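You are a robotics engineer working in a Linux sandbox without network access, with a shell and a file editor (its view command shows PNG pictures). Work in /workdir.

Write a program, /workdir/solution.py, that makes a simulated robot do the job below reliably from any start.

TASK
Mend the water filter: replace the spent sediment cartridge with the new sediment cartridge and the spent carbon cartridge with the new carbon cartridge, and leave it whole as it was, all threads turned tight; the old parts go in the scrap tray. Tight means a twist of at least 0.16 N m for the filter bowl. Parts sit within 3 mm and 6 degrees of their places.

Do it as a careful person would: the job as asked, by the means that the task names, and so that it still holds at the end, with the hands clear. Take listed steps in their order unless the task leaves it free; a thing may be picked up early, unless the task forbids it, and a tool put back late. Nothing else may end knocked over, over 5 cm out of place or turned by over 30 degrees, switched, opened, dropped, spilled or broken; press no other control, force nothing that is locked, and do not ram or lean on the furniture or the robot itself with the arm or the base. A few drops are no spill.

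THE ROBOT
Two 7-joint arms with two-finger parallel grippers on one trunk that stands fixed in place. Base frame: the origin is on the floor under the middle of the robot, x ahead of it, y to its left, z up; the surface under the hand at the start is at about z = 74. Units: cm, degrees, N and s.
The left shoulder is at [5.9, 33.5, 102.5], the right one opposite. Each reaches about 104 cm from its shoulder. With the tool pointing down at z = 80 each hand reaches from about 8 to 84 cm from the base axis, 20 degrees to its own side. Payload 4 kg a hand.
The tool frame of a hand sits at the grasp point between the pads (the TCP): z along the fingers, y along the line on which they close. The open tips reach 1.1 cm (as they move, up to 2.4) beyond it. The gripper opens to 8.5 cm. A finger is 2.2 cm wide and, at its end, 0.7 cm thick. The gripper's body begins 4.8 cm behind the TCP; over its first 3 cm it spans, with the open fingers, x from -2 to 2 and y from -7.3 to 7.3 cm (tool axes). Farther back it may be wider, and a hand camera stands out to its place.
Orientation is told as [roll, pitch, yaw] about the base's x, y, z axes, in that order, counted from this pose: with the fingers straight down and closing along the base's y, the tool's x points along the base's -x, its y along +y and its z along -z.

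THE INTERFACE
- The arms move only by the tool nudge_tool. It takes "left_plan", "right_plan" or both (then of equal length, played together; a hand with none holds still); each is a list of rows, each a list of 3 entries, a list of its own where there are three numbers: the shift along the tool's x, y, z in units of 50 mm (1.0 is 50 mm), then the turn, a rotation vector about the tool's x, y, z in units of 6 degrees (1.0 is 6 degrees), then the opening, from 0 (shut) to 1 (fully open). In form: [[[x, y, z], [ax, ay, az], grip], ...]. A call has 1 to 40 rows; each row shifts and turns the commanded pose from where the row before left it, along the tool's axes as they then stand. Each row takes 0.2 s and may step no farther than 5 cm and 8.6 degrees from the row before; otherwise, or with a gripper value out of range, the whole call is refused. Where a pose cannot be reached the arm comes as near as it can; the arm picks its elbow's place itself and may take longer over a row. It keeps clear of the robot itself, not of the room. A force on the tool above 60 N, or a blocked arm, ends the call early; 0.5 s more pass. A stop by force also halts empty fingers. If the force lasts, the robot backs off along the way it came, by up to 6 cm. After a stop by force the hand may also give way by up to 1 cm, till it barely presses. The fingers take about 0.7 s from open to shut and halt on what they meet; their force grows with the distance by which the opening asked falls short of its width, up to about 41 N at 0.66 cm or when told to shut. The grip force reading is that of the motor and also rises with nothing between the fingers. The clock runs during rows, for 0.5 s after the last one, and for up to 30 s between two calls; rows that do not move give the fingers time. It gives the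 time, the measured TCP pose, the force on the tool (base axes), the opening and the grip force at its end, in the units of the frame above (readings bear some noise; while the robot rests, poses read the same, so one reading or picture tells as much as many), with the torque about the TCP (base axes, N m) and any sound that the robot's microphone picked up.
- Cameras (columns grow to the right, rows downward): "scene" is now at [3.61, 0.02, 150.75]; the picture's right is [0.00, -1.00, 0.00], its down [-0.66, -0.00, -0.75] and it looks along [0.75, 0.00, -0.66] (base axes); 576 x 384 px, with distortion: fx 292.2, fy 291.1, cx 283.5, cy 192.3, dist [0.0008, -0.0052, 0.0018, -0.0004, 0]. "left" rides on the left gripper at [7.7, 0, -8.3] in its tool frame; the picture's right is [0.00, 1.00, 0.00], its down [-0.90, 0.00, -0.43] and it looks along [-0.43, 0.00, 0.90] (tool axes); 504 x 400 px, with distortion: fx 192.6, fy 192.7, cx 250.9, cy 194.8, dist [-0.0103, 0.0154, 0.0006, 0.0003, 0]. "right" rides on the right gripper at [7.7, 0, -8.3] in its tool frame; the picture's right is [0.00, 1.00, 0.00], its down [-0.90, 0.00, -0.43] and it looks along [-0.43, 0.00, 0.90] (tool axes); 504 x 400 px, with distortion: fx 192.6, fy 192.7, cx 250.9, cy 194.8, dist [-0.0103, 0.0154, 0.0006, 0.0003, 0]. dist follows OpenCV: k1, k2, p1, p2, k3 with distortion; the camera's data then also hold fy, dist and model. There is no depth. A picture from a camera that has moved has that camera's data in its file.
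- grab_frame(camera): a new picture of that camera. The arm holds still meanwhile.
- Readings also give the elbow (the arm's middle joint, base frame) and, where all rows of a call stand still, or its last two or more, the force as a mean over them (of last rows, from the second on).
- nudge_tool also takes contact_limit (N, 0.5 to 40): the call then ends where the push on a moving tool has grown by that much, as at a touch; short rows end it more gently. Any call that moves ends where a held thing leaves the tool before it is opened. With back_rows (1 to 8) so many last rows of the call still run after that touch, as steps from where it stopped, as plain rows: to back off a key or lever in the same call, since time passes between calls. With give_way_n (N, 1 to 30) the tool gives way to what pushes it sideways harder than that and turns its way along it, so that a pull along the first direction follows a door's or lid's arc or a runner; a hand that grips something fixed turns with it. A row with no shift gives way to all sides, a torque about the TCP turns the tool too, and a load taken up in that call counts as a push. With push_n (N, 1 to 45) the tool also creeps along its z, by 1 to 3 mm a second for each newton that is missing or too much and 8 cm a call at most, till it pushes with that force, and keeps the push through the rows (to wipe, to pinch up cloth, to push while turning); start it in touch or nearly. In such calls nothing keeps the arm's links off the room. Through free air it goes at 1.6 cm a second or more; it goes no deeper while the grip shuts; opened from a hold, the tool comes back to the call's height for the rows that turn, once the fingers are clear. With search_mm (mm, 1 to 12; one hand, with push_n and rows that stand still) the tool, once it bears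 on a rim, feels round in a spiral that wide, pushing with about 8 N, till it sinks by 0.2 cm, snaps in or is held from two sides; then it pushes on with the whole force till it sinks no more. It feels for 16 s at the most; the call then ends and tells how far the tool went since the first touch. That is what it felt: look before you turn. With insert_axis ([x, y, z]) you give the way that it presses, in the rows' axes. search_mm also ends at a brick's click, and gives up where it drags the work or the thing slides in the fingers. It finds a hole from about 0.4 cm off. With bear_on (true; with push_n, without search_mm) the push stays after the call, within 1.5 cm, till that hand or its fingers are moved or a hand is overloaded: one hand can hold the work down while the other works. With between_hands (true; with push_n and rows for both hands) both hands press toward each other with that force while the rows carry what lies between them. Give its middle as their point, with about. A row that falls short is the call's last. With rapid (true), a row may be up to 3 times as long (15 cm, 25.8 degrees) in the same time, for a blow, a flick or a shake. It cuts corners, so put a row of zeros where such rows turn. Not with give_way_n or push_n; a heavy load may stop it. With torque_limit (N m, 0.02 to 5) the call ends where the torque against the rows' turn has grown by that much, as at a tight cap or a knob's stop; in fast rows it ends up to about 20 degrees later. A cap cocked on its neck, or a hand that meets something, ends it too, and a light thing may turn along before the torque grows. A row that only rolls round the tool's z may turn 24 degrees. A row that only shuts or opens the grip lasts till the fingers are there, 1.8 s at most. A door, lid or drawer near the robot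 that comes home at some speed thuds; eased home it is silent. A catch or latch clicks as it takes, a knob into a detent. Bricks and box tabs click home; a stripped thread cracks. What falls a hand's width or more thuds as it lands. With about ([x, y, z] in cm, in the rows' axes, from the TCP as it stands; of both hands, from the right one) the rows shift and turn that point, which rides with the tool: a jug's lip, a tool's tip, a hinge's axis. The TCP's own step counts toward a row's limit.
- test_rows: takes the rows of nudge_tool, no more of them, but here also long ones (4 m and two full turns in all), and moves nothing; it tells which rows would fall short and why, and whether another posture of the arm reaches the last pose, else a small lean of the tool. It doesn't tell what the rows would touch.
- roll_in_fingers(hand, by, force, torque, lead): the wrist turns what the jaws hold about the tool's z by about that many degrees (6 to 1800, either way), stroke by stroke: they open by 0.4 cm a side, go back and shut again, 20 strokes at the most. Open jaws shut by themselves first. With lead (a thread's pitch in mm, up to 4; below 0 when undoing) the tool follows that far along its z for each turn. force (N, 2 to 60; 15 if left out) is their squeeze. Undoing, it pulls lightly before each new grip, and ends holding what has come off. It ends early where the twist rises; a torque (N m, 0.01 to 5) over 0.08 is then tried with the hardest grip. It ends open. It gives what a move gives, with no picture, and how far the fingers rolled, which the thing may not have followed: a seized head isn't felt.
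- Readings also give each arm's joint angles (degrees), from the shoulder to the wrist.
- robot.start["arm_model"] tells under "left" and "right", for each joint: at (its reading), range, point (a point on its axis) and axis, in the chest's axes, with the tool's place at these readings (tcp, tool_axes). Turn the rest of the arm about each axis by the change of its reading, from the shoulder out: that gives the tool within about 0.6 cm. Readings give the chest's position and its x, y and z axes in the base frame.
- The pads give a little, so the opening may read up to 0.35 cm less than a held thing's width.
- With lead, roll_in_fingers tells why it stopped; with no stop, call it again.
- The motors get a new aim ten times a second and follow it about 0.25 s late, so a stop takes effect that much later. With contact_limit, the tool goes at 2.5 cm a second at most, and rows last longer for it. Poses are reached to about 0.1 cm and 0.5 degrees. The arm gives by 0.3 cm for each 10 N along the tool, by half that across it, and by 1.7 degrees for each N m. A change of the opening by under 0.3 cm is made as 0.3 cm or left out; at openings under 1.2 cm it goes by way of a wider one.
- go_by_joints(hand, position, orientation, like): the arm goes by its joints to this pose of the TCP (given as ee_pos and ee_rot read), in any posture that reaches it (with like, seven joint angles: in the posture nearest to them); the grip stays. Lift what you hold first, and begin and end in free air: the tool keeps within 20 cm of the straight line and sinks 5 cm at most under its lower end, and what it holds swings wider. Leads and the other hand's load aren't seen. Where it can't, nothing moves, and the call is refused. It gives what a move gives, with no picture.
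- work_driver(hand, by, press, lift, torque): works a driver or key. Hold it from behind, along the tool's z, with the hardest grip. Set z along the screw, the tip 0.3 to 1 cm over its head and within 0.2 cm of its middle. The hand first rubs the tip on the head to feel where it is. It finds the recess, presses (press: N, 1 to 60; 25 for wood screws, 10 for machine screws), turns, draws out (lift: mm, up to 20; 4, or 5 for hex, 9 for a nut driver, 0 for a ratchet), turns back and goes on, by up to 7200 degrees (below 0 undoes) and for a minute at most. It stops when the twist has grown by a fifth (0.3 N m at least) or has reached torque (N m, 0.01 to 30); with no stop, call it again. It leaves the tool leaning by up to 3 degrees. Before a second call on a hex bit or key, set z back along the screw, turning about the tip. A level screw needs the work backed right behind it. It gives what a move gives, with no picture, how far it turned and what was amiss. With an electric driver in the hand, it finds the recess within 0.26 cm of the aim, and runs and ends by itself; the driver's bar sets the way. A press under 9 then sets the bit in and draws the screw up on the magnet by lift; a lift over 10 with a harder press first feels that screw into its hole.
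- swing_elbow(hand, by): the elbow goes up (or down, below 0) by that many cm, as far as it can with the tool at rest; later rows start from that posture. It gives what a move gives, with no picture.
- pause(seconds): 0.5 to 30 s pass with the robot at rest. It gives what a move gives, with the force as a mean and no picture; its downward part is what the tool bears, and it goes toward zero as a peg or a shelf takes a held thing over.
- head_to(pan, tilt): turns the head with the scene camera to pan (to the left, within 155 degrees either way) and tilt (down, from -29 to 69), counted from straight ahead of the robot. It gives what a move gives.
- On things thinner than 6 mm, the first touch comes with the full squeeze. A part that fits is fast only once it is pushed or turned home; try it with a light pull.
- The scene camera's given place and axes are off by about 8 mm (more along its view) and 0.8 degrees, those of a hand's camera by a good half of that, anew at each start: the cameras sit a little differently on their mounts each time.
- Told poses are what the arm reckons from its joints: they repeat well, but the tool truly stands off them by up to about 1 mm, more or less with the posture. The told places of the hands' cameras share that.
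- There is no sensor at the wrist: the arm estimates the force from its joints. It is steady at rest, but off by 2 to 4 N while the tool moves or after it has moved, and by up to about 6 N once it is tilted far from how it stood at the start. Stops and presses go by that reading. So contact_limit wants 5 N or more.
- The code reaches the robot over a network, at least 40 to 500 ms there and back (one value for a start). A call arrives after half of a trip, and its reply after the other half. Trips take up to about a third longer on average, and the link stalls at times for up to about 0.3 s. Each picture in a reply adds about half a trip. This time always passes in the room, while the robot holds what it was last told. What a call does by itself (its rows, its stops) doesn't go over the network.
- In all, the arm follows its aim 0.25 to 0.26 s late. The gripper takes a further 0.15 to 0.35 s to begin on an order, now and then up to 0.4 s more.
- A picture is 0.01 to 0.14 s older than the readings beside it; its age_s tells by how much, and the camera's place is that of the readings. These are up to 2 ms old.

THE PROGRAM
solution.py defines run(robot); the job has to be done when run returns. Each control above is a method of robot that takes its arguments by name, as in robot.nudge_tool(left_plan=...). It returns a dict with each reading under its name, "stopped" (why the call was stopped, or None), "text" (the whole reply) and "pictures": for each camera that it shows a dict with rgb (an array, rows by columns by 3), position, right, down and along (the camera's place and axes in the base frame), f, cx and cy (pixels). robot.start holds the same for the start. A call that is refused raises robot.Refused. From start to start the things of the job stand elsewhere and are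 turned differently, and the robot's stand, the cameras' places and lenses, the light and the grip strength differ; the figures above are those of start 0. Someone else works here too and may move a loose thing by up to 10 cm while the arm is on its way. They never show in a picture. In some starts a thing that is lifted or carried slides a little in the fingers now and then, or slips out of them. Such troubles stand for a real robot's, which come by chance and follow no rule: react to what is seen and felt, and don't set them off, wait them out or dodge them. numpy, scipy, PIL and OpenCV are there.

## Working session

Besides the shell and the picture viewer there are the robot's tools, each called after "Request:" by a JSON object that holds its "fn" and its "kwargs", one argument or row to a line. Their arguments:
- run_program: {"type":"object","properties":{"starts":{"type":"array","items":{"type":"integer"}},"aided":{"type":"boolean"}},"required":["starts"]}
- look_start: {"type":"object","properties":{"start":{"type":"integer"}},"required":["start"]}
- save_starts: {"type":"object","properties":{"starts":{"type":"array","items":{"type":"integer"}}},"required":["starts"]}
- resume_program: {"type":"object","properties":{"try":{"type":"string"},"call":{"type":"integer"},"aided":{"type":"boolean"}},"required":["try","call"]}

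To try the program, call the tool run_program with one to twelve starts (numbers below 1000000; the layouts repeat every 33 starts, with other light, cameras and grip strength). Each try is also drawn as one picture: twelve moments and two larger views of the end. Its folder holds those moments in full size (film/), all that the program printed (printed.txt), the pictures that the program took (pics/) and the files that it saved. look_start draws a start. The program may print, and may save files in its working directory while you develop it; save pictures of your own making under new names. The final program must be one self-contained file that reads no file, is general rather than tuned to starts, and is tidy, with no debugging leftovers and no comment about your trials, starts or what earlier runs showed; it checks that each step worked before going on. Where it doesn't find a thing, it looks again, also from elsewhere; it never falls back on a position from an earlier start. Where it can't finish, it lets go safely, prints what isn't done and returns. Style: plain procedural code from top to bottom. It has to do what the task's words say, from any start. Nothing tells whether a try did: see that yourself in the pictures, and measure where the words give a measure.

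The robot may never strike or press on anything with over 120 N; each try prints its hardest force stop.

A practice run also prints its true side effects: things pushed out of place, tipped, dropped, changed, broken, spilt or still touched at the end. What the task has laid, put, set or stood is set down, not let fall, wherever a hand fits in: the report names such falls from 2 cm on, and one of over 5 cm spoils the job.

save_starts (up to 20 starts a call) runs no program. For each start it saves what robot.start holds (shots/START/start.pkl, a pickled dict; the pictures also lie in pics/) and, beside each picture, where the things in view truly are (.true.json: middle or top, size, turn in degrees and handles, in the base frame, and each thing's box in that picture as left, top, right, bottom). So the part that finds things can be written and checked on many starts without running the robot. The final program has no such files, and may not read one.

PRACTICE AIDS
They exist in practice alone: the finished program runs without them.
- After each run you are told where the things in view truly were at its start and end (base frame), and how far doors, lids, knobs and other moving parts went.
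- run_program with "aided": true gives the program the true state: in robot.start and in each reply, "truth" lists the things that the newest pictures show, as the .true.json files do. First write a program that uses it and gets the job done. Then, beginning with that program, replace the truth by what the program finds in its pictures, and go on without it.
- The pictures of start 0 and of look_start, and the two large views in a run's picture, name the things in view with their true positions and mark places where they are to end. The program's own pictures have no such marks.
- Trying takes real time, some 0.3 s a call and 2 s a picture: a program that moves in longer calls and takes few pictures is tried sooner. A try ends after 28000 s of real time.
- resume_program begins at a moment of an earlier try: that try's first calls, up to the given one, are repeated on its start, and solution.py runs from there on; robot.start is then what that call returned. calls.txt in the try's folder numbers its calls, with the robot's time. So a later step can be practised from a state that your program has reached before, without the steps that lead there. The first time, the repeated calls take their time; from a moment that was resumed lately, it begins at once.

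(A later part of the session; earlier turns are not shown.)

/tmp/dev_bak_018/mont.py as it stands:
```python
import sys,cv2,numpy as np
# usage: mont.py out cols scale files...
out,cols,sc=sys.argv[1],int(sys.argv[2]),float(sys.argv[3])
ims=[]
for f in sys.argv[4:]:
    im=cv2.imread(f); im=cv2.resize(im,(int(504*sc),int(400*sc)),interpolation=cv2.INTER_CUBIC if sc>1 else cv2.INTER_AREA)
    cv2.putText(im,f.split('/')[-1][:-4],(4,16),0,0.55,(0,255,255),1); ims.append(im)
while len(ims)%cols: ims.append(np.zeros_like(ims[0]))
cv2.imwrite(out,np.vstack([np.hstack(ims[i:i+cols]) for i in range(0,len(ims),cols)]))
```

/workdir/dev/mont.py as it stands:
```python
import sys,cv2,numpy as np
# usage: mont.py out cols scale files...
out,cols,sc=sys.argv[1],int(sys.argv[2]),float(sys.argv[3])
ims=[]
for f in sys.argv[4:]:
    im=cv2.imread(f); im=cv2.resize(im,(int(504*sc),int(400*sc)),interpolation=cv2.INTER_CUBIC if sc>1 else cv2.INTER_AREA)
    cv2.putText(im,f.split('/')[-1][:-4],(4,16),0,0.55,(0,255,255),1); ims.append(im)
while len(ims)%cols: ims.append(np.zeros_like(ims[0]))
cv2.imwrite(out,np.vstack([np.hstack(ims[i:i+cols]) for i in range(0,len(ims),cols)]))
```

```bash
cd /workdir/dev && cat p_4job.py; cat hook.py; cat build.sh ed.py lg.sh
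```

```text
# ---------------------------------------------------------------- taking and putting down

def aim_at(plan, centre, axis):
    """Adjust a plan's pose so that the part in it has this centre and axis."""
    now = plan['axes'] @ plan['local'][1][:, 2]
    plan['axes'] = Rotation.from_rotvec(np.cross(now, axis * np.sign(now @ axis))).as_matrix() @ plan['axes']
    plan['place'] = centre - plan['axes'] @ plan['local'][0]


def above(plan, height):
    return plan['place'] + height * way_out(plan['axes']), plan['axes']


def go_over(plan):
    state['pose tried'] = [hallmark(plan['place'], plan['axes'])]
    travel(plan['hand'], *above(plan, plan['rise']), onward=[above(plan, -0.5)])


def reach_for(name, plan):
    """Bring the open fingers round a part, looking at it twice on the way down."""
    hand, thing = plan['hand'], things[name]
    arms[hand]['opening'] = plan['opening']
    go_over(plan)
    for height in (6.0, 0.0):
        before = thing['centre']
        if not confirm([look(hand)], 'manifold' if mounted(name) else name, lenient=height > 0):
            thing['rough'] = not mounted(name)
            raise Mishap(f'the {name} is not where it was')
        if np.linalg.norm(thing['centre'] - before) > 1.5:
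            raise Mishap(f'the {name} has moved')
        aim_at(plan, thing['centre'], thing['axes'][:, 2])
        settle_at(hand, *above(plan, plan['rise'] if height else 6.0))
        short = feel_way(hand, *above(plan, height))
        if short > (0.4 if height or mounted(name) else 1.1):
            raise Mishap(f'something is in the way to the {name}')
    if short > 0.25:
        play(hand, rows_through(hand, [(pose(hand)[0] + 0.35 * UP, plan['axes'])]))


def close_on(hand, name):
    set_opening(hand, 0)
    if abs(reading(hand, 'grip_width') - width_of(name)) > 0.5:
        things[name]['rough'] = not mounted(name)
        raise Mishap(f'the fingers missed the {name}')


def lift(name, hand):
    """Lift the part between the fingers, which have centred it; False if it is held back."""
    place, axes = pose(hand)
    thing = things[name]
    foot_down = np.copysign(1, -thing['axes'][:, 2] @ axes[:, 2])
    along = unit(thing['axes'][:, 2] @ axes * [1, 0, 1]) * (foot_down if name in CARTRIDGES else 1)
    if feel_way(hand, place + 2.2 * way_out(axes), axes) > 0.8:
        settle_at(hand, place, axes)
        return False
    thing.update(holder=hand, local=((thing['centre'] - place) @ axes * [1, 0, 1],
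                                     np.column_stack([np.cross([0, 1, 0], along), [0, 1, 0], along])))
    follow_holders()
    rise(hand)
    return True


def pick(name, where):
    """Take a part so that it can be put there, or failing that, on a handier spot of the table."""
    for things[name]['bound for'] in (where, 'table'):
        plan = plan_carry(name, things[name]['bound for'])
        if plan:
            break
        state['bad spots'].append(things[name]['centre'])
    else:
        raise Mishap(f'no hand can take the {name}')
    reach_for(name, plan)
    close_on(plan['hand'], name)
    if not lift(name, plan['hand']):
        raise Mishap(f'the {name} does not come up')


def measure_in_hand(view, name):
    """See how a part sits in the fingers now, for it may have slid or swung between them.

    A swing shows only where the camera looks well along the part.
    """
    thing = things[name]
    place, axes = pose(thing['holder'])
    y, along = axes[:, 1], thing['axes'][:, 2]
    if name in CARTRIDGES:
        view = dict(view, maps={CARTRIDGES[name]: 0.4 + 0.6 * view['maps'][CARTRIDGES[name]]})
    end_on = abs(along @ unit(thing['centre'] - view['eye'])) > 0.68
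    pads = thing['centre'] + along * ((place + axes[:, 2] - thing['centre']) @ along)
    swing = np.r_[y, np.cross(y, thing['centre'] - pads)]
    slide, across, aside = (np.r_[0, 0, 0, way] for way in (along, np.cross(y, along), y))
    freedom = np.array([(0.03 if end_on else 0.006) * swing, 0.3 * slide, 0.04 * across, 0.05 * aside, np.r_[0.01 * across[3:], 0, 0, 0]])
    best, best_share, _ = fit([view], thing, freedom, reaches=(5, 4, 3, 3))
    if best_share < 0.75:
        swings = (0, -0.12, 0.12, -0.25, 0.25, -0.4, 0.4) if end_on else (0,)
        for step in [a * swing + b * slide for a in swings for b in (0, -0.7, 0.7, -1.4, 1.4, -2.1, 2.1)]:
            found, share, count = fit([view], shifted(thing, step), freedom, reaches=(8, 6, 4, 3, 3))
            if share > max(best_share + 0.15, 0.7) and count > 20:
                best, best_share = found, share
    if best_share >= SURE:
        believe(name, best)
    return best_share


def hover_over_goal(name, where):
    """Bring a held part over its goal, as both are seen from there."""
    thing = things[name]
    hand = thing['holder']
    measure_in_hand(look(hand), name)
    for _ in range(4):
        plan = best_pose(hand, name, thing['local'], width_of(name) + 1.1, goals(name, where), where)
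        if not plan:
            thing['bound for'] = 'table'
            raise Mishap(f'the {name} cannot be brought to the {where} as it is held')
        go_over(plan)
        view = look(hand)
        goal = plan['place'] + plan['axes'] @ plan['local'][0]
        measure_in_hand(view, name)
        moved = np.linalg.norm(thing['local'][0] - plan['local'][0]) + 5 * np.linalg.norm(thing['local'][1] - plan['local'][1])
        if where != 'table':
            base = 'tray' if where == 'tray' else 'manifold'
            place, axes = pose(base)
            if not confirm([view], base, lenient=True):
                raise Mishap(f'the {base} is not where it was')
            moved += np.linalg.norm(pose(base)[0] - place) + 5 * np.linalg.norm(pose(base)[1] - axes)
        if moved < 1.2:
            axis = plan['axes'] @ plan['local'][1][:, 2]
            plan['local'] = thing['local']
            aim_at(plan, in_socket(name)['centre'] if where == 'socket' else goal, axis)
            settle_at(hand, *above(plan, plan['rise']))
            return plan
    raise Mishap(f'the {where} or the {name} keeps moving')


def lower_into_socket(name, plan):
    """Lower a part to just over the socket's neck, look once more, and feel it home."""
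    hand = plan['hand']
    if feel_way(hand, *above(plan, 2.6)) > 0.4:
        raise Mishap(f'the {name} is stopped high over its socket')
    across = plan['axes'][:, 1]
    for ahead, aside in ((0, 0), (0.45, 0), (-0.45, 0), (0, 0.35), (0, -0.35), (0.9, 0), (-0.9, 0)):
        view = look(hand)
        measure_in_hand(view, name)
        if not confirm([view], 'manifold') or np.linalg.norm(in_socket(name)['centre'] - things[name]['centre']) > 5:
            raise Mishap('the manifold is not where it was')
        if np.abs(things[name]['local'][1] - plan['local'][1]).max() > 0.15:
            raise Mishap(f'the {name} has swung in the fingers')
        plan['local'] = things[name]['local']
        aim_at(plan, in_socket(name)['centre'] + ahead * np.cross(across, UP) + aside * across, UP)
        settle_at(hand, *above(plan, 2.6))
        short = feel_way(hand, *above(plan, 0), beyond=0.8, force=13)
        if -0.6 < short < (0.7 if name in CARTRIDGES else 0.4):
            return
        play(hand, rows_through(hand, [above(plan, 2.6)], 1.5))
    things[name]['bound for'] = 'table'
    raise Mishap(f'the {name} does not go home')


def put(name):
    """Put the held part where it is bound for, let go, and see that it stays."""
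    thing = things[name]
    hand, where = thing['holder'], thing['bound for']
    plan = hover_over_goal(name, where)
    if where == 'socket':
        lower_into_socket(name, plan)
    elif feel_way(hand, *above(plan, 0), beyond=1.2) > (1.5 if where == 'tray' else 0.5):
        state['bad spots'].append(thing['centre'])
        raise Mishap(f'something is under the {name}')
    thing.update(holder=None, rough=True)
    set_opening(hand, plan['opening'])
    rise(hand)
    views = [look(hand)]
    if where == 'socket':
        confirm_mounted(views, name)
    else:
        confirm(views, name)


# ---------------------------------------------------------------- the bowls' threads

def twist_rows(hand, degrees, step, pitch=0.0):
    """Rows that turn the tool about the vertical, clockwise from above, sinking by pitch for each turn."""
    axes = pose(hand)[1]
    axis = UP if axes[2, 2] < -0.998 else -axes[2]
    angles = np.linspace(0, degrees, int(abs(degrees) / step) + 2)
    shifts = np.diff(np.outer(angles * pitch / 360, axis).round(2), axis=0)
    turns = np.diff(np.outer(angles, axis).round(1), axis=0)
    return [row(hand, shift, turn) for shift, turn in zip(shifts, turns)]


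def room_to_twist(hand, name, way):
    """How many degrees the tool can turn about the vertical, clockwise (way 1) or back (-1)."""
    place, axes = pose(hand)
    angles = np.arange(0, 312, 4.0)
    places, turned = np.tile(place, (len(angles), 1)), turn_about(UP, -way * angles) @ axes
    span, bend, _, _, pitch = posture(hand, places, turned)
    free = (way * rolls_along(hand, places, turned) < 156) & (span < max(span[0] + 0.2, MAX_SPAN - 1.5)) & (bend < 112) & (pitch > MIN_PITCH)
    free &= clearance(gripper_balls(6.0), places, turned, obstacles(hand, name, places)) > 0.2
    room = angles[max(np.argmin(np.append(free, False)) - 1, 0)]
    while room > 10 and not within_reach(hand, twist_rows(hand, way * room, 20)):
        room *= 0.8
    return room


def twist_borne(hand):
    """Let go of the bowl; returns the clockwise twist that the fingers put on it, free of the reading's offset."""
    gripping = command('pause', seconds=0.5)[f'{hand}_ft_torque'][2]
    set_opening(hand, 5.9)
    return gripping - command('pause', seconds=0.5)[f'{hand}_ft_torque'][2]


def wind_back(hand, name, way):
    """Turn the open hand back and grip the bowl anew; returns the length of the stroke that can follow."""
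    raise_elbow(hand)
    upright = pose(hand)[1][2, 2] < -0.998
    play(hand, twist_rows(hand, -way * room_to_twist(hand, name, -way), 23.5 if upright else 8))
    stroke = room_to_twist(hand, name, way)
    if stroke < 30:
        raise Mishap(f'there is no room to turn the {name}')
    close_on(hand, name)
    return stroke


def note_turn(name, degrees):
    """Note that a bowl has been turned clockwise by so much."""
    bowl = things[name]
    sunk = np.diff(np.clip([bowl['turned'], bowl['turned'] + degrees], -200, THREAD))[0] * PITCH / 360
    bowl['turned'] += degrees
    mount(name, bowl['local'][0][2] - sunk)


def unscrew(name):
    """Undo a bowl and lift it off."""
    bowl = things[name]
    plan = plan_turning(name)
    hand = plan['hand']
    reach_for(name, plan)
    bowl['tight'] = False
    for _ in range(30):
        stroke = min(wind_back(hand, name, -1), max(bowl['turned'] + 110, 20))
        play(hand, twist_rows(hand, -stroke, 8, PITCH))
        note_turn(name, -stroke)
        if bowl['turned'] < -100:
            if lift(name, hand):
                bowl.update({'turned': 0.0, 'cocked': False, 'bound for': 'table'})
                return
            note_turn(name, 300)
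        if twist_borne(hand) < -0.25:
            note_turn(name, stroke)
    raise Mishap(f'the {name} does not come off')


def turn_until_resisted(hand, name, stroke):
    """Turn a gripped bowl clockwise, slowly near its seat; returns the degrees gone and whether it resists.

    A stop by torque leaves no twist standing, so single degrees follow it.
    """
    ahead = THREAD - 50 - things[name]['turned']
    degrees, step, limit = (min(stroke - 5, ahead), 8, 0.55) if ahead > 5 else (min(stroke - 5, 39), 1, 0.35)
    before, unloaded = pose(hand)[1], reading(hand, 'ft_torque')[2]
    stopped = play(hand, twist_rows(hand, degrees, step, PITCH), torque_limit=limit)
    if stopped:
        degrees += wrapped(-heading_of((pose(hand)[1] @ before.T)[:, 0]) - degrees + 150) - 150
    if stopped or reading(hand, 'ft_torque')[2] - unloaded > 0.2:
        for _ in range(5):
            if reading(hand, 'ft_torque')[2] - unloaded > TIGHT + 0.2:
                break
            play(hand, twist_rows(hand, 0.8, 1))
            degrees += 0.8
    return degrees, reading(hand, 'ft_torque')[2] - unloaded > 0.2


def tighten(name):
    """Screw a bowl down until the fingers bear the twist that is asked, and see that it is right down."""
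    bowl = things[name]
    plan = plan_turning(name)
    hand = plan['hand']
    reach_for(name, plan)
    stroke, twist = 0, 0
    for _ in range(60):
        if stroke < 15:
            stroke = wind_back(hand, name, 1)
        elif arms[hand]['opening']:
            close_on(hand, name)
        degrees, resists = turn_until_resisted(hand, name, stroke)
        note_turn(name, degrees)
        stroke -= degrees
        if resists or stroke < 15:
            twist = twist_borne(hand)
        if twist >= TIGHT or bowl['turned'] > THREAD + 300:
            break
    if twist < TIGHT:
        bowl['cocked'] = True
        raise Mishap(f'the {name} turns without getting tight')
    rise(hand)
    views = [look(hand)]
    confirm(views, 'manifold')
    home = in_socket(name, BOWL_HOME)
    found, sure = measure(views, name, home, leeway(0, 0.05, 0, 0.7))
    if bowl['turned'] < THREAD - 150 and (sure < SURE or found['centre'][2] - home['centre'][2] > 0.25):
        bowl['cocked'] = True
        raise Mishap(f'the {name} went tight before it was down')
    bowl.update(tight=True, turned=THREAD)
    mount(name, BOWL_HOME)


# ---------------------------------------------------------------- the job

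def next_step():
    """What is to be done next, by what is known of the things: (words, function, arguments), or None."""
    if not state['oriented']:
        return 'find the filter', get_bearings, ()
    for name in filter(None, map(load_of, HANDS)):
        return f"put the {name} down ({things[name]['bound for']})", put, (name,)
    for name, thing in things.items():
        if thing['rough'] and name != 'leaflet':
            return f'look at the {name}', inspect, (name,)
    for kind in SOCKETS:
        bowl, spent, new = f'{kind} bowl', f'spent {kind}', f'new {kind}'
        if mounted(bowl) and (not mounted(new) or things[bowl]['cocked']):
            return f'unscrew the {bowl}', unscrew, (bowl,)
        if not in_tray(spent):
            return f'take the {spent} cartridge', pick, (spent, 'tray')
        if not mounted(new):
            return f'take the {new} cartridge', pick, (new, 'socket')
        if not mounted(bowl):
            return f'take the {bowl}', pick, (bowl, 'socket')
        if not things[bowl]['tight']:
            return f'tighten the {bowl}', tighten, (bowl,)
    if not state['checked']:
        return 'look the work over', check_work, ()
    return None


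def check_work():
    survey()
    state['checked'] = True


def recover():
    """Free the hands from what they do not carry, and look at the table anew."""
    for hand in HANDS:
        if not load_of(hand) and arms[hand]['opening'] < 1:
            set_opening(hand, max(reading(hand, 'grip_width') + 1.6, 4.0))
    survey()


def let_go_safely():
    """Set down whatever is still held, and take the hands away."""
    for hand in HANDS:
        name = load_of(hand)
        try:
            if name:
                things[name]['bound for'] = 'table'
                put(name)
        except Mishap:
            park(hand)
            place, axes = pose(hand)
            feel_way(hand, place - (place[2] - TABLE) * UP, axes)
            things[name]['holder'] = None
            set_opening(hand, FULL_OPENING)
        park(hand)


def report():
    for kind in SOCKETS:
        for done, words in ((in_tray(f'spent {kind}'), f'the spent {kind} cartridge is not in the scrap tray'),
                            (mounted(f'new {kind}'), f'the new {kind} cartridge is not in its socket'),
                            (things[f'{kind} bowl']['tight'], f'the {kind} bowl is not screwed on tight')):
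            if not done:
                print('Not done:', words)


def set_up(robot):
    """Read the arms' sizes. Until they are seen, the wall is taken to be close by and the things far off."""
    state.update({'robot': robot, 'readings': robot.start, 'oriented': False, 'checked': False, 'setbacks': 0,
                  'bad spots': [], 'failed poses': []})
    for hand in HANDS:
        model = robot.start['arm_model'][hand]
        joints = np.array([model['point'][1], model['point'][3], model['point'][5], model['tcp']])
        arms[hand] = dict(shoulder=joints[0] @ np.array(robot.start['chest axes']) + robot.start['chest position'],
                          lengths=np.linalg.norm(np.diff(joints, axis=0), axis=1), opening=FULL_OPENING, calibrated=False,
                          signs=np.sign([model['axis'][0][2], np.dot(model['axis'][6], model['tool_axes'][2])]))
    things['table'] = new_thing(WALL, [70, -14, TABLE], np.eye(3))
    for name in [*FURNITURE, *CARTRIDGES, 'sediment bowl', 'carbon bowl']:
        things[name] = new_thing(solids_of(name), [0, 500, TABLE], turn_about(UP, -90))
    things['leaflet'].update(centre=np.array([0, 500, TABLE + 13.2]), axes=turn_about(UP, -90) @ turn_about([1, 0, 0], 60))
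    for kind in SOCKETS:
        mount(f'spent {kind}')
        mount(f'{kind} bowl', BOWL_HOME)
        things[f'{kind} bowl'].update(turned=THREAD, tight=True, cocked=False)


def run(robot):
    set_up(robot)
    command('head_to', pan=0, tilt=53)
    unsettled = True
    for _ in range(90):
        try:
            if unsettled:
                recover()
                unsettled = False
            step = next_step()
            if not step:
                break
            words, action, arguments = step
            print(f"{state['readings']['time_s']:.0f} s: {words}")
            action(*arguments)
            state.pop('pose tried', None)
            if action in (put, tighten):
                state.update({'setbacks': 0, 'failed poses': []})
        except Mishap as mishap:
            print('   ', mishap)
            unsettled = True
            state['failed poses'] += state.pop('pose tried', [])
            state['setbacks'] += 1
            if state['setbacks'] > 7:
                break
    try:
        let_go_safely()
    except Mishap as mishap:
        print('   ', mishap)
    report()


# ---- dev hook
import pickle, time, builtins, traceback
np.set_printoptions(precision=2, suppress=True, linewidth=170)
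LOG = open('log.txt', 'w'); DEV = dict(n=0, calls=0, truth=[], views=[])
def log(*a):
    builtins.print(f"[{DEV['calls']}|{state['readings']['time_s']:.0f}]", *a, file=LOG); LOG.flush()
def print(*a):
    log('##', *a)
    if not str(a[0])[0].isdigit(): builtins.print(*a)
def truth_of(name, c):
    key = {'manifold': 'filter manifold', 'tray': 'scrap'}.get(name, 'filter bowl' if 'bowl' in name else name + ' cartridge')
    l = [t for t in DEV['truth'] if t['name'] == key]
    return min(l, key=lambda t: np.linalg.norm(np.array(t.get('centre', t.get('top'))) - c)) if l else None
def off(name, th):
    c = th['centre'] + (4.88 * th['axes'][:, 2] if 'bowl' in name else 3.1 * UP if name == 'manifold' else 0.4 * UP if name == 'tray' else 0)
    t = truth_of(name, c)
    return f"err {c - t.get('centre', t.get('top'))} tilt {np.degrees(np.arccos(min(1, abs(th['axes'][2, 2])))):.0f}/{t.get('tilt')}" if t else ''
_command = command
def command(control, **k):
    DEV['calls'] += 1
    e0 = {h: reading(h, 'elbow') for h in HANDS}
    r = _command(control, **k)
    if 'pictures' in r and r['pictures'] and r.get('truth'): DEV['truth'] = r['truth']
    if control == 'grab_frame': DEV['pic'] = r['pictures'][k['camera']]
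    if control == 'test_rows' and 'fall short' in r['text']: log('   test:', r['text'].split('(')[1][:60])
    if control == 'go_by_joints': log('   JOINTS', k['hand'], np.array(k['like']).round(), r[k['hand'] + '_joint angles'])
    if control == 'swing_elbow': log('   SWING', k['hand'], e0[k['hand']], r[k['hand'] + '_elbow'])
    if 'left_elbow' in r:
        for h in HANDS: DEV['ey' + h] = max(DEV.get('ey' + h, 0), abs(r[h + '_elbow'][1])); DEV['j2'] = min(DEV.get('j2', 99), r[h + '_joint angles'][1])
    snd = [l for l in r['text'].split('\n') if 'sound' in l.lower() or 'heard' in l]
    if snd: log('   SOUND', snd)
    if control == 'nudge_tool' and (r['stopped'] or 'torque_limit' in k):
        h = 'left' if 'left_plan' in k else 'right'; log('   stop:', (r['stopped'] or '').split('): ')[-1][:24], r[h + '_ee_pos'], 'F', r[h + '_force'], 'Tz', r[h + '_ft_torque'][2], 'w', r[h + '_grip_width'], len(k[h + '_plan']))
    return r
_look = look
def look(cam):
    v = _look(cam); DEV['n'] += 1; v['n'] = DEV['n']
    cv2.imwrite(f"v{v['n']:03d}.jpg", DEV['pic']['rgb'][..., ::-1], [1, 97])
    pickle.dump(dict(pic={k: x for k, x in DEV['pic'].items() if k != 'rgb'}, cam=cam, truth=DEV['truth'], things=things, mounts=mounts, tint=wood_tint, arms=arms,
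                     readings={k: x for k, x in state['readings'].items() if k not in ('pictures', 'arm_model')}), open(f"v{v['n']:03d}.pkl", 'wb'))
    return v
_measure = measure
def measure(views, name, guess, freedom, **o):
    f, s = _measure(views, name, guess, freedom, **o)
    if not DEV.get('quiet') and abs(guess['centre'][1]) < 100: log(f"   v{views[-1]['n']} {views[0]['camera'][0]} {name} {s:.2f} n{f['points_seen']} d{f['centre'] - guess['centre']}", off(name, f))
    return f, s
_search = search
def search(views, name):
    DEV['quiet'] = True; f, s = _search(views, name); DEV['quiet'] = False
    log(f"   v{views[-1]['n']} {views[0]['camera'][0]} SEARCH {name} {s:.2f}", f and f['centre'], f and off(name, f)); return f, s
def dplan(p):
    return f"{p['hand']} c{p['cost']:.1f} slant{np.degrees(np.arctan2(-p['local'][1][0,2],-p['local'][1][2,2])):.0f} lean{np.degrees(np.arccos(min(1,-p['axes'][2,2]))):.0f} y{np.degrees(p['axes'][2,1]):.0f} o{p['opening']:.1f} r{p['rise']:.0f} {p['place']} post{np.array(posture(p['hand'],p['place'],p['axes'])).round()}"
_reach_for = reach_for
def reach_for(name, plan):
    log('   plan', dplan(plan)); _reach_for(name, plan); log('   at', pose(plan['hand'])[0] - plan['place'], reading(plan['hand'], 'joint angles'))
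_hover = hover_over_goal
def hover_over_goal(name, where):
    p = _hover(name, where); log('   drop', dplan(p), reading(p['hand'], 'joint angles')[4:]); return p
_feel = feel_way
def feel_way(hand, place, axes, beyond=0.0, force=6):
    s = _feel(hand, place, axes, beyond, force)
    if beyond or abs(s) > 0.2: log(f'   feel short {s:.2f}')
    return s
_borne = twist_borne
def twist_borne(hand):
    t = _borne(hand); log(f'   borne {t:.2f}', [round(x['turned']) for x in things.values() if 'turned' in x]); return t
_run = run
def run(robot):
    t0 = time.process_time()
    try: _run(robot)
    except Exception: log(traceback.format_exc()); builtins.print(traceback.format_exc()[-600:])
    builtins.print('cpu', round(time.process_time() - t0), 'elbows', DEV.get('eyleft'), DEV.get('eyright'), 'j2', DEV.get('j2'))
def true_local(name, truth, slant0):
    th = things[name]; p, R = pose(th['holder']); DEV['truth'] = truth; t = truth_of(name, th['centre'] + (4.88 * th['axes'][:, 2] if 'bowl' in name else 0))
    if not t: return None
    S = np.arange(slant0 - 40, slant0 + 40, 0.25); A = turn_about([0, 1, 0], S) @ DOWN; tl = np.degrees(np.arccos(np.clip((A[:, :, 2] @ R.T)[:, 2], -1, 1)))
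    k = (np.minimum(abs(tl - t['tilt']), abs(180 - tl - t['tilt'])) + 0.05 * abs(S - slant0)).argmin()
    return (t['centre'] - p) @ R - (4.88 * A[k][:, 2] if 'bowl' in name else 0), A[k], S[k]
def slant_of(a): return np.degrees(np.arctan2(-a[0, 2], -a[2, 2]))
_lift = lift
def lift(name, hand):
    ok = _lift(name, hand)
    if ok: DEV['slant0'] = slant_of(things[name]['local'][1])
    return ok
_mih = measure_in_hand
def measure_in_hand(view, name):
    th = things[name]; before = th['local']; ok = _mih(view, name); t = true_local(name, DEV['truth'], DEV.get('slant0', slant_of(before[1])))
    log(f"   v{view['n']} HAND {ok:.2f} was {before[0]} {slant_of(before[1]):.0f} now {th['local'][0]} {slant_of(th['local'][1]):.0f}", f"true {t[0]} {t[2]:.0f}" if t else ''); return ok
_cmd2 = command
def command(control, **k):
    if state['readings']['time_s'] > 2600 or DEV['calls'] > 1700: raise SystemError('too long')
    return _cmd2(control, **k)
def load_state(robot, run, n):
    d = pickle.load(open(f'/workdir/runs/{run}/v{n:03d}.pkl', 'rb'))
    state.update({'robot': robot, 'readings': robot.start, 'oriented': True, 'checked': False, 'setbacks': 0, 'bad spots': [], 'failed poses': []})
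    for a, k in ((things, 'things'), (mounts, 'mounts'), (arms, 'arms'), (wood_tint, 'tint')): a.clear(); a.update(d[k])
    for nm, t in things.items(): t['solids'] = WALL if nm == 'table' else solids_of(nm)
def true_socket(name):
    t = truth_of('manifold', np.zeros(3)); return np.r_[t['centre'][:2], TABLE + (SEATED if name in CARTRIDGES else BOWL_LOOSE)] + SOCKETS[kind_of(name)] * level(t['yaw'])
cd /workdir/dev; cat p_0head.py p_1see.py p_2arm.py p_3plan.py p_4job.py > final.py; cat final.py "$@" > ../solution.py; wc -l final.py
import glob
def rep(a,b,n=1):
    hits=[f for f in sorted(glob.glob('/workdir/dev/p_*.py')) if a in open(f).read()]
    assert hits, 'not found: '+a[:70]
    for f in hits:
        s=open(f).read(); assert n==0 or (len(hits)==1 and s.count(a)==1), 'many: '+a[:70]
        open(f,'w').write(s.replace(a,b))
def func(name,text):
    for f in sorted(glob.glob('/workdir/dev/p_*.py')):
        s=open(f).read(); k='\ndef '+name+'('
        if k in s:
            a=s.index(k)+1; b=s.find('\n\n\n',a); b=len(s) if b<0 else b+3
            open(f,'w').write(s[:a]+(text.strip('\n')+('\n\n\n' if b<len(s) or s.endswith('\n\n\n') else '\n') if text else '')+s[b:]); return
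    raise Exception('no func '+name)
# lg.sh run [from [to]]  : compact log
f=/workdir/runs/$1/log.txt
sed 's/  */ /g; s/\[ /[/g; s/ \]/]/g; s/\b0\.\([0-9]\)/.\1/g' $f | sed -n "${2:-1},${3:-9999}p" | cut -c1-160
```

```bash
cd /workdir/dev && sed -n 1,22p p_3plan.py; cat a4.py; cat rv.py; ls /workdir/runs | tail -30; nproc
```

```text
# ---------------------------------------------------------------- keeping track of the things

def view_from_above(hand, target, roll):
    """A picture of a spot on the table, taken with this roll of the wrist."""
    target = np.r_[target[:2], TABLE + 3]
    distance = np.linalg.norm((target - arms[hand]['shoulder'])[:2])
    lean = np.degrees(np.arcsin(np.clip((distance - np.clip(distance, 40, 58)) / 48, -0.4, 0.7)))
    axes = pointing_down(hand, target, roll, lean)
    place = target - 17 * axes[:, 2]
    arms[hand]['opening'] = FULL_OPENING
    balls = gripper_balls(FULL_OPENING)
    place = place + max(HEADROOM + 1 - lowest(balls, place, axes), 0) * UP
    for _ in range(12):
        if clearance(balls, place, axes, [things['leaflet'], things['table']]) < 3 or posture(hand, place, axes)[0] > MAX_SPAN - 1:
            place = place + 2 * unit([42, 18 * HANDS[hand], 0] - place * [1, 1, 0])
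    travel(hand, place, axes)
    return look(hand)


def views_from_above(hand, target, rolls):
    return [view_from_above(hand, target, roll) for roll in np.multiply(rolls, np.copysign(1, wrist_roll(hand)))]

exec(open('rv.py').read())
run,name=sys.argv[1],sys.argv[2]; vs=[view(run,int(n)) for n in sys.argv[3:]]
freedom = leeway(15, 2) if name in FURNITURE else leeway(15, 2, 15, 1.5) if len(vs) > 1 else leeway(15, 2, 0, 0.5)
for g,sc in likely_poses(vs, model_of(name)['solids'], stances(name), all_but(name), 8):
    f,s=measure(vs,name,g,freedom); print(g['centre'],g['axes'][:,2],'score %.2f sure %.2f'%(sc,s),f['points_seen'],f['centre'],f['axes'][:,2], '%.2f'%filled(vs,f,all_but(name)))
# replay of logged views
exec(open('/workdir/dev/final.py').read())
import pickle,glob,time,re,sys
np.set_printoptions(precision=2,suppress=True,linewidth=170)
def restore(run,n):
    d=pickle.load(open(f'/workdir/runs/{run}/v{n:03d}.pkl','rb'))
    for a,k in ((things,'things'),(mounts,'mounts'),(arms,'arms')): a.clear(); a.update(d[k])
    for nm,t in things.items(): t['solids']=WALL if nm=='table' else solids_of(nm)
    state.update(readings=d['readings'],setbacks=0,dice=np.random.default_rng(0)); state['bad spots']=[]; state['failed poses']=[]
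    return d
def view(run,n,keep_tint=True):
    d=restore(run,n)
    if keep_tint: wood_tint.clear(); wood_tint.update(d['tint'])
    p=dict(d['pic'],rgb=cv2.imread(f'/workdir/runs/{run}/v{n:03d}.jpg')[...,::-1].copy())
    balls=[(gripper_balls(reading(h,'grip_width')),h) for h in HANDS]
    v=develop(p,d['cam'],np.vstack([np.column_stack([placed(b,*pose(h)),b[:,3]]) for b,h in balls])); v['truth']=d['truth']; v['n']=n
    return v
def draw(v,th,others=(),sc=2,crop=None):
    im=cv2.resize((v['rgb']*(0.6+0.4*v['free'][...,None]))[...,::-1].astype(np.uint8),None,fx=sc,fy=sc,interpolation=cv2.INTER_CUBIC)
    m=match_edges(v,th,list(others),2.5)
    if m:
        px=project(v,m[0]@th['axes'].T+th['centre'])
        for a,nn,e,w in zip(px,*m[1:]):
            near=np.linalg.norm(a-e)<1.3
            cv2.circle(im,tuple(np.round((a+.5)*sc-.5).astype(int)),2,(0,255,0) if near and w>0.15 else (0,255,255) if near else (0,0,255),-1)
    if crop:
        c=(project(v,th['centre']+(4*UP if len(th['solids'])>2 else 0))*sc).astype(int); im=np.pad(im,((crop,crop),(crop,crop),(0,0))); c=np.clip(c,0,[im.shape[1]-2*crop,im.shape[0]-2*crop]); im=im[c[1]:c[1]+2*crop,c[0]:c[0]+2*crop].copy()
    cv2.putText(im,str(v['n']),(4,16),0,0.55,(0,255,255),1)
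    return im
def sheet(ims,cols,out='/tmp/m.png'):
    ims=list(ims)
    while len(ims)%cols: ims.append(np.zeros_like(ims[0]))
    cv2.imwrite(out,np.vstack([np.hstack(ims[i:i+cols]) for i in range(0,len(ims),cols)]))
def true(v,name): 
    l=[t for t in v['truth'] if t['name']==name]; return l[0] if l else None
012_start5
013_start16
013_start27
013_start4
014_start16
014_start4
015_start16
015_start28
015_start4
015_start7
016_start7
017_start7
018_start18
018_start23
018_start24
018_start26
018_start27
018_start28
018_start4
018_start5
019_start26
019_start27
020_start0
020_start10
020_start21
020_start23
020_start24
020_start27
020_start32
020_start4
2
```

```bash
cd /workdir/dev && sh lg.sh 020_start23 | grep -v 'SWING\|test:\|borne' | head -120
```

```text
[7|9] v1 s SEARCH leaflet .98 [94.13 15.16 87.2] 
[7|9] v1 s SEARCH manifold .91 [67. 14.65 74.] err [-.8 -.75 0.] tilt 0/0
[7|9] v1 s SEARCH tray .85 [75.73 37.45 74.] err [-1.07 -.65 0.] tilt 0/None
[7|9] v1 s SEARCH new sediment .91 [80.46 -11.09 75.69] err [3.56 -1.09 -3.61] tilt 90/0
[7|9] v1 s SEARCH new carbon 1.00 [65.7 -28.58 75.57] err [-1.1 -.18 .07] tilt 90/90
[7|9] ## 9 s: find the filter
[16|24] v4 l SEARCH manifold .75 [67.82 15.34 74.] err [.02 -.06 0.] tilt 0/0
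[16|24] v4 l manifold .97 n437 d[-.01 .07 0.] err [.02 .01 0.] tilt 0/0
[29|48] v7 r SEARCH manifold .51 [67.99 15.08 74.] err [.19 -.32 0.] tilt 0/0
[29|48] v7 r manifold .97 n435 d[-.18 .35 0.] err [.01 .03 0.] tilt 0/0
[32|55] v8 s manifold .89 n149 d[-0. -0. 0.] err [.01 .03 0.] tilt 0/0
[33|55] v9 s leaflet 1.00 n108 d[1.25 .85 0.] 
[33|55] v9 s SEARCH leaflet 1.00 [95.39 16.02 87.2] 
[33|55] v9 s manifold .89 n149 d[-.01 -.01 0.] err [0. .01 0.] tilt 0/0
[33|55] v9 s tray .84 n80 d[1.34 .5 0.] err [.27 -.15 0.] tilt 0/None
[33|55] v9 s SEARCH tray .72 [76.88 38.32 74.] err [.08 .22 0.] tilt 0/None
[33|55] v9 s new sediment .95 n57 d[1.22 .55 0.] err [4.77 -.54 -3.77] tilt 90/0
[33|55] v9 s SEARCH new sediment .95 [81.64 -10.53 75.64] err [4.74 -.53 -3.66] tilt 90/0
[33|55] v9 s new carbon 1.00 n57 d[.91 .48 0.] err [-.19 .3 .03] tilt 90/90
[33|55] v9 s SEARCH new carbon 1.00 [66.56 -28.07 75.59] err [-.24 .33 .09] tilt 90/90
[33|55] ## 55 s: look at the tray
[40|67] v11 l SEARCH tray .88 [76.79 38.04 74.] err [-.01 -.06 0.] tilt 0/None
[40|67] ## 67 s: look at the new sediment
[49|80] v13 r SEARCH new sediment .88 [99.77 -3.62 75.] err [22.87 6.38 -4.3] tilt 89/0
[56|90] v15 r SEARCH new sediment .89 [100.64 -3.51 74.69] err [23.74 6.49 -4.61] tilt 77/0
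[56|90] ## 90 s: look at the new carbon
[63|100] v17 r SEARCH new carbon .98 [66.81 -28.46 75.51] err [.01 -.06 .01] tilt 88/90
[63|100] ## 100 s: unscrew the sediment bowl
[63|100] plan left c0.0 slant-0 lean0 y0 o6.4 r11 [63.67 19.06 84.7] post[61. 63. 69. 0. 49.]
[68|107] v18 l manifold .95 n147 d[.04 0. 0.] err [.05 .03 0.] tilt 0/0
[73|113] v19 l manifold .94 n143 d[-.01 -.02 0.] err [.03 .01 0.] tilt 0/0
[74|117] at [.07 0. -.01] [9.8, 49.2, -7.6, 68.6, 6.7, 62.8, 64.3]
[113|209] ## 209 s: put the sediment bowl down (table)
[114|209] v20 HAND .83 was [.07 -0. 6.04] 0 now [.19 -.01 5.91] 2 true [.08 0. 6.15] 0
[118|216] v21 HAND .82 was [.19 -.01 5.91] 2 now [.12 -.01 6.12] 1 true [.14 -.03 6.1] 1
[119|218] drop left c1.2 slant1 lean1 y-0 o5.3 r15 [59.97 37.03 80.12] post[55. 50. 63. 1. 47.] [7.0, 71.5, 59.5]
[120|226] stop: the force on the tool ch [59.99, 36.98, 80.15] F [.0, -.9, -.6] Tz .02 w 4.28 20
[120|226] feel short .03
[123|230] v22 l sediment bowl .96 n82 d[-.09 .1 -.07] err [-.02 -.01 -.06] tilt 1/0
[123|230] ## 230 s: take the spent sediment cartridge
[123|230] plan left c1.4 slant55 lean55 y0 o5.4 r11 [63.06 17.94 85.29] post[58. 73. 48. 58. 58.]
[126|238] v23 l manifold 1.00 n25 d[.01 .09 0.] err [.04 .1 0.] tilt 0/0
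[131|244] v24 l manifold .93 n42 d[.02 .14 0.] err [.05 .15 0.] tilt 0/0
[132|248] at [.01 .04 -.04] [40.3, 57.4, 1.1, 77.6, 57.5, 71.5, 47.3]
[135|253] ## 253 s: put the spent sediment down (tray)
[136|253] v25 HAND 1.00 was [1.26 0. 2.39] 55 now [1.2 -0. 2.33] 55 true [1.22 -.07 2.34] 55
[140|260] v26 HAND .97 was [1.2 -0. 2.33] 55 now [1.25 .05 2.34] 55 true [1.34 .04 2.36] 55
[140|260] v26 l tray .78 n27 d[-.06 -.04 0.] err [-.06 -.1 0.] tilt 0/None
[140|260] drop left c3.2 slant55 lean35 y-0 o4.1 r15 [74.41 39.8 77.11] post[55. 25. -95. 62. 55.] [17.9, 31.5, -53.3]
[141|270] stop: the force on the tool ch [74.46, 39.75, 77.19] F [1.8, .7, -1.8] Tz .13 w 2.99 20
[141|270] feel short .08
[144|274] v27 l spent sediment .91 n58 d[-.23 .28 -.05] err [.05 -.09 .04] tilt 90/90
[144|274] ## 274 s: take the new sediment cartridge
[144|274] ## no hand can take the new sediment
[147|277] v28 s leaflet .99 n108 d[.01 -0. 0.] 
[147|277] v28 s SEARCH leaflet .99 [95.39 16.01 87.2] 
[147|277] v28 s manifold .88 n119 d[-.04 .01 0.] err [-.01 .02 0.] tilt 0/0
[147|277] v28 s tray .76 n74 d[.07 .27 0.] err [.06 .21 0.] tilt 0/None
[147|277] v28 s new sediment .00 n0 d[0. 0. 0.] err [23.74 6.49 -4.61] tilt 77/0
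[147|277] v28 s SEARCH new sediment .91 [81.68 -10.53 75.63] err [4.78 -.53 -3.67] tilt 90/0
[147|277] v28 s new carbon 1.00 n57 d[-.19 .35 0.] err [-.18 .3 .03] tilt 90/90
[147|277] v28 s spent sediment .98 n50 d[.12 -.04 0.] err [.17 -.12 .04] tilt 90/90
[147|277] v28 s sediment bowl .83 n82 d[.19 -.09 0.] err [.17 -.1 -.06] tilt 1/0
[147|277] ## 277 s: look at the new sediment
[154|289] v30 r SEARCH new sediment .91 [99.81 -3.62 74.98] err [22.91 6.38 -4.32] tilt 90/0
[161|299] v32 r SEARCH new sediment .89 [100.67 -3.48 74.59] err [23.77 6.52 -4.71] tilt 76/0
[161|299] ## 299 s: take the new sediment cartridge
[161|299] ## no hand can take the new sediment
[164|304] v33 s leaflet .99 n108 d[.01 .01 0.] 
[164|304] v33 s SEARCH leaflet .99 [95.39 16.01 87.2] 
[164|304] v33 s manifold .88 n119 d[-.03 0. 0.] err [-0. .01 0.] tilt 0/0
[164|304] v33 s tray .78 n74 d[.06 .26 0.] err [.06 .2 0.] tilt 0/None
[164|304] v33 s new sediment .00 n0 d[0. 0. 0.] err [23.77 6.52 -4.71] tilt 76/0
[164|304] v33 s SEARCH new sediment .93 [81.66 -10.55 75.64] err [4.76 -.55 -3.66] tilt 90/0
[164|304] v33 s new carbon 1.00 n57 d[-.2 .36 0.] err [-.18 .3 .03] tilt 90/90
[164|304] v33 s spent sediment .98 n50 d[.13 -.04 0.] err [.18 -.12 .04] tilt 90/90
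[164|304] v33 s sediment bowl .83 n82 d[.21 -.09 0.] err [.18 -.1 -.06] tilt 1/0
[164|304] ## 304 s: look at the new sediment
[171|315] v35 r SEARCH new sediment .32 [66.34 -22.65 79.04] err [-10.56 -12.65 -.26] tilt 9/0
[178|325] v37 r SEARCH new sediment .93 [100.69 -3.51 74.69] err [23.79 6.49 -4.61] tilt 76/0
[178|325] ## 325 s: take the new sediment cartridge
[178|325] ## no hand can take the new sediment
[181|330] v38 s leaflet .99 n108 d[.01 .01 0.] 
[181|330] v38 s SEARCH leaflet .99 [95.39 16.01 87.2] 
[181|330] v38 s manifold .87 n119 d[-.03 0. 0.] err [-0. .01 0.] tilt 0/0
[181|330] v38 s tray .80 n74 d[.07 .25 0.] err [.06 .19 0.] tilt 0/None
[181|330] v38 s new sediment .00 n0 d[0. 0. 0.] err [23.79 6.49 -4.61] tilt 76/0
[181|330] v38 s SEARCH new sediment .91 [81.62 -10.54 75.64] err [4.72 -.54 -3.66] tilt 90/0
[181|330] v38 s new carbon 1.00 n57 d[-.2 .36 0.] err [-.18 .3 .03] tilt 90/90
[181|330] v38 s spent sediment .98 n50 d[.13 -.05 0.] err [.18 -.13 .04] tilt 90/90
[181|330] v38 s sediment bowl .82 n82 d[.21 -.09 0.] err [.18 -.1 -.06] tilt 1/0
[181|330] ## 330 s: look at the new sediment
[188|341] v40 r SEARCH new sediment .38 [66.43 -22.52 79.29] err [-10.47 -12.52 -.01] tilt 9/0
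[195|351] v42 r SEARCH new sediment .89 [100.71 -3.51 74.66] err [23.81 6.49 -4.64] tilt 76/0
[195|351] ## 351 s: take the new sediment cartridge
[195|351] ## no hand can take the new sediment
[198|356] v43 s leaflet .99 n108 d[.01 0. 0.] 
[198|356] v43 s SEARCH leaflet .99 [95.39 16.01 87.2] 
[198|356] v43 s manifold .86 n119 d[-.03 0. 0.] err [-0. .01 0.] tilt 0/0
[198|356] v43 s tray .78 n74 d[.07 .25 0.] err [.07 .18 0.] tilt 0/None
[198|356] v43 s new sediment .00 n0 d[0. 0. 0.] err [23.81 6.49 -4.64] tilt 76/0
[198|356] v43 s SEARCH new sediment .95 [81.62 -10.53 75.65] err [4.72 -.53 -3.65] tilt 90/0
[198|356] v43 s new carbon 1.00 n57 d[-.2 .36 0.] err [-.18 .3 .03] tilt 90/90
[198|356] v43 s spent sediment .98 n50 d[.13 -.04 0.] err [.18 -.13 .04] tilt 90/90
[198|356] v43 s sediment bowl .83 n82 d[.2 -.08 0.] err [.18 -.1 -.06] tilt 1/0
[198|356] ## 356 s: look at the new sediment
[205|368] v45 r SEARCH new sediment .40 [66.22 -22.72 79.12] err [-10.68 -12.72 -.18] tilt 9/0
[212|378] v47 r SEARCH new sediment .92 [100.73 -3.51 74.68] err [23.83 6.49 -4.62] tilt 76/0
[212|378] ## 378 s: take the new sediment cartridge
[212|378] ## no hand can take the new sediment
[215|383] v48 s leaflet .99 n108 d[.01 .01 0.] 
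[215|383] v48 s SEARCH leaflet .99 [95.39 16.01 87.2] 
[215|383] v48 s manifold .88 n119 d[-.04 .01 0.] err [-.01 .02 0.] tilt 0/0
[215|383] v48 s tray .78 n74 d[.07 .26 0.] err [.06 .2 0.] tilt 0/None
[215|383] v48 s new sediment .00 n0 d[0. 0. 0.] err [23.83 6.49 -4.62] tilt 76/0
[215|383] v48 s SEARCH new sediment .91 [81.63 -10.53 75.64] err [4.73 -.53 -3.66] tilt 90/0
[215|383] v48 s new carbon 1.00 n57 d[-.19 .36 0.] err [-.18 .3 .03] tilt 90/90
[215|383] v48 s spent sediment .98 n50 d[.12 -.04 0.] err [.17 -.13 .04] tilt 90/90
[215|383] v48 s sediment bowl .83 n82 d[.2 -.08 0.] err [.18 -.09 -.06] tilt 1/0
[215|383] ## 383 s: look at the new sediment
```

```bash
cd /workdir/dev && python3 mont.py /tmp/m.png 2 1 ../runs/020_start23/v012.jpg ../runs/020_start23/v013.jpg ../runs/020_start23/v014.jpg ../runs/020_start23/v015.jpg; python3 a4.py 020_start23 'new sediment' 12 13
```

```text
[ 66.8 -21.8  78.8] [0. 0. 1.] score 0.76 sure 0.33 46 [ 66.41 -22.62  78.94] [ 0.08 -0.07  0.99] 0.96
[ 60.5 -11.3  75.7] [0.81 0.59 0.  ] score 0.71 sure 0.22 41 [ 59.54 -11.09  75.78] [0.91 0.41 0.02] 0.93
[ 64.7 -22.5  75.7] [0.81 0.59 0.  ] score 0.63 sure 0.22 41 [ 64.92 -22.94  76.07] [0.91 0.4  0.01] 0.88
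[ 66.8 -22.5  75.7] [-0.91  0.41  0.  ] score 0.60 sure 0.11 53 [ 65.64 -22.55  75.77] [-0.94  0.34  0.03] 0.68
[63.3 -9.9 78.8] [0. 0. 1.] score 0.59 sure 0.28 57 [62.63 -9.53 78.86] [0.07 0.09 0.99] 0.89
[99.7 -4.3 75.7] [1. 0. 0.] score 0.58 sure 0.88 43 [99.75 -3.62 75.01] [ 1.   -0.01 -0.01] 1.00
[ 62.6 -12.   75.7] [0.1  0.99 0.  ] score 0.57 sure 0.02 85 [ 62.5  -12.43  75.29] [0.04 1.   0.05] 0.62
[ 65.4 -24.6  75.7] [0.1  0.99 0.  ] score 0.52 sure 0.35 26 [ 65.41 -25.21  76.2 ] [ 0.16  0.99 -0.03] 0.97
```

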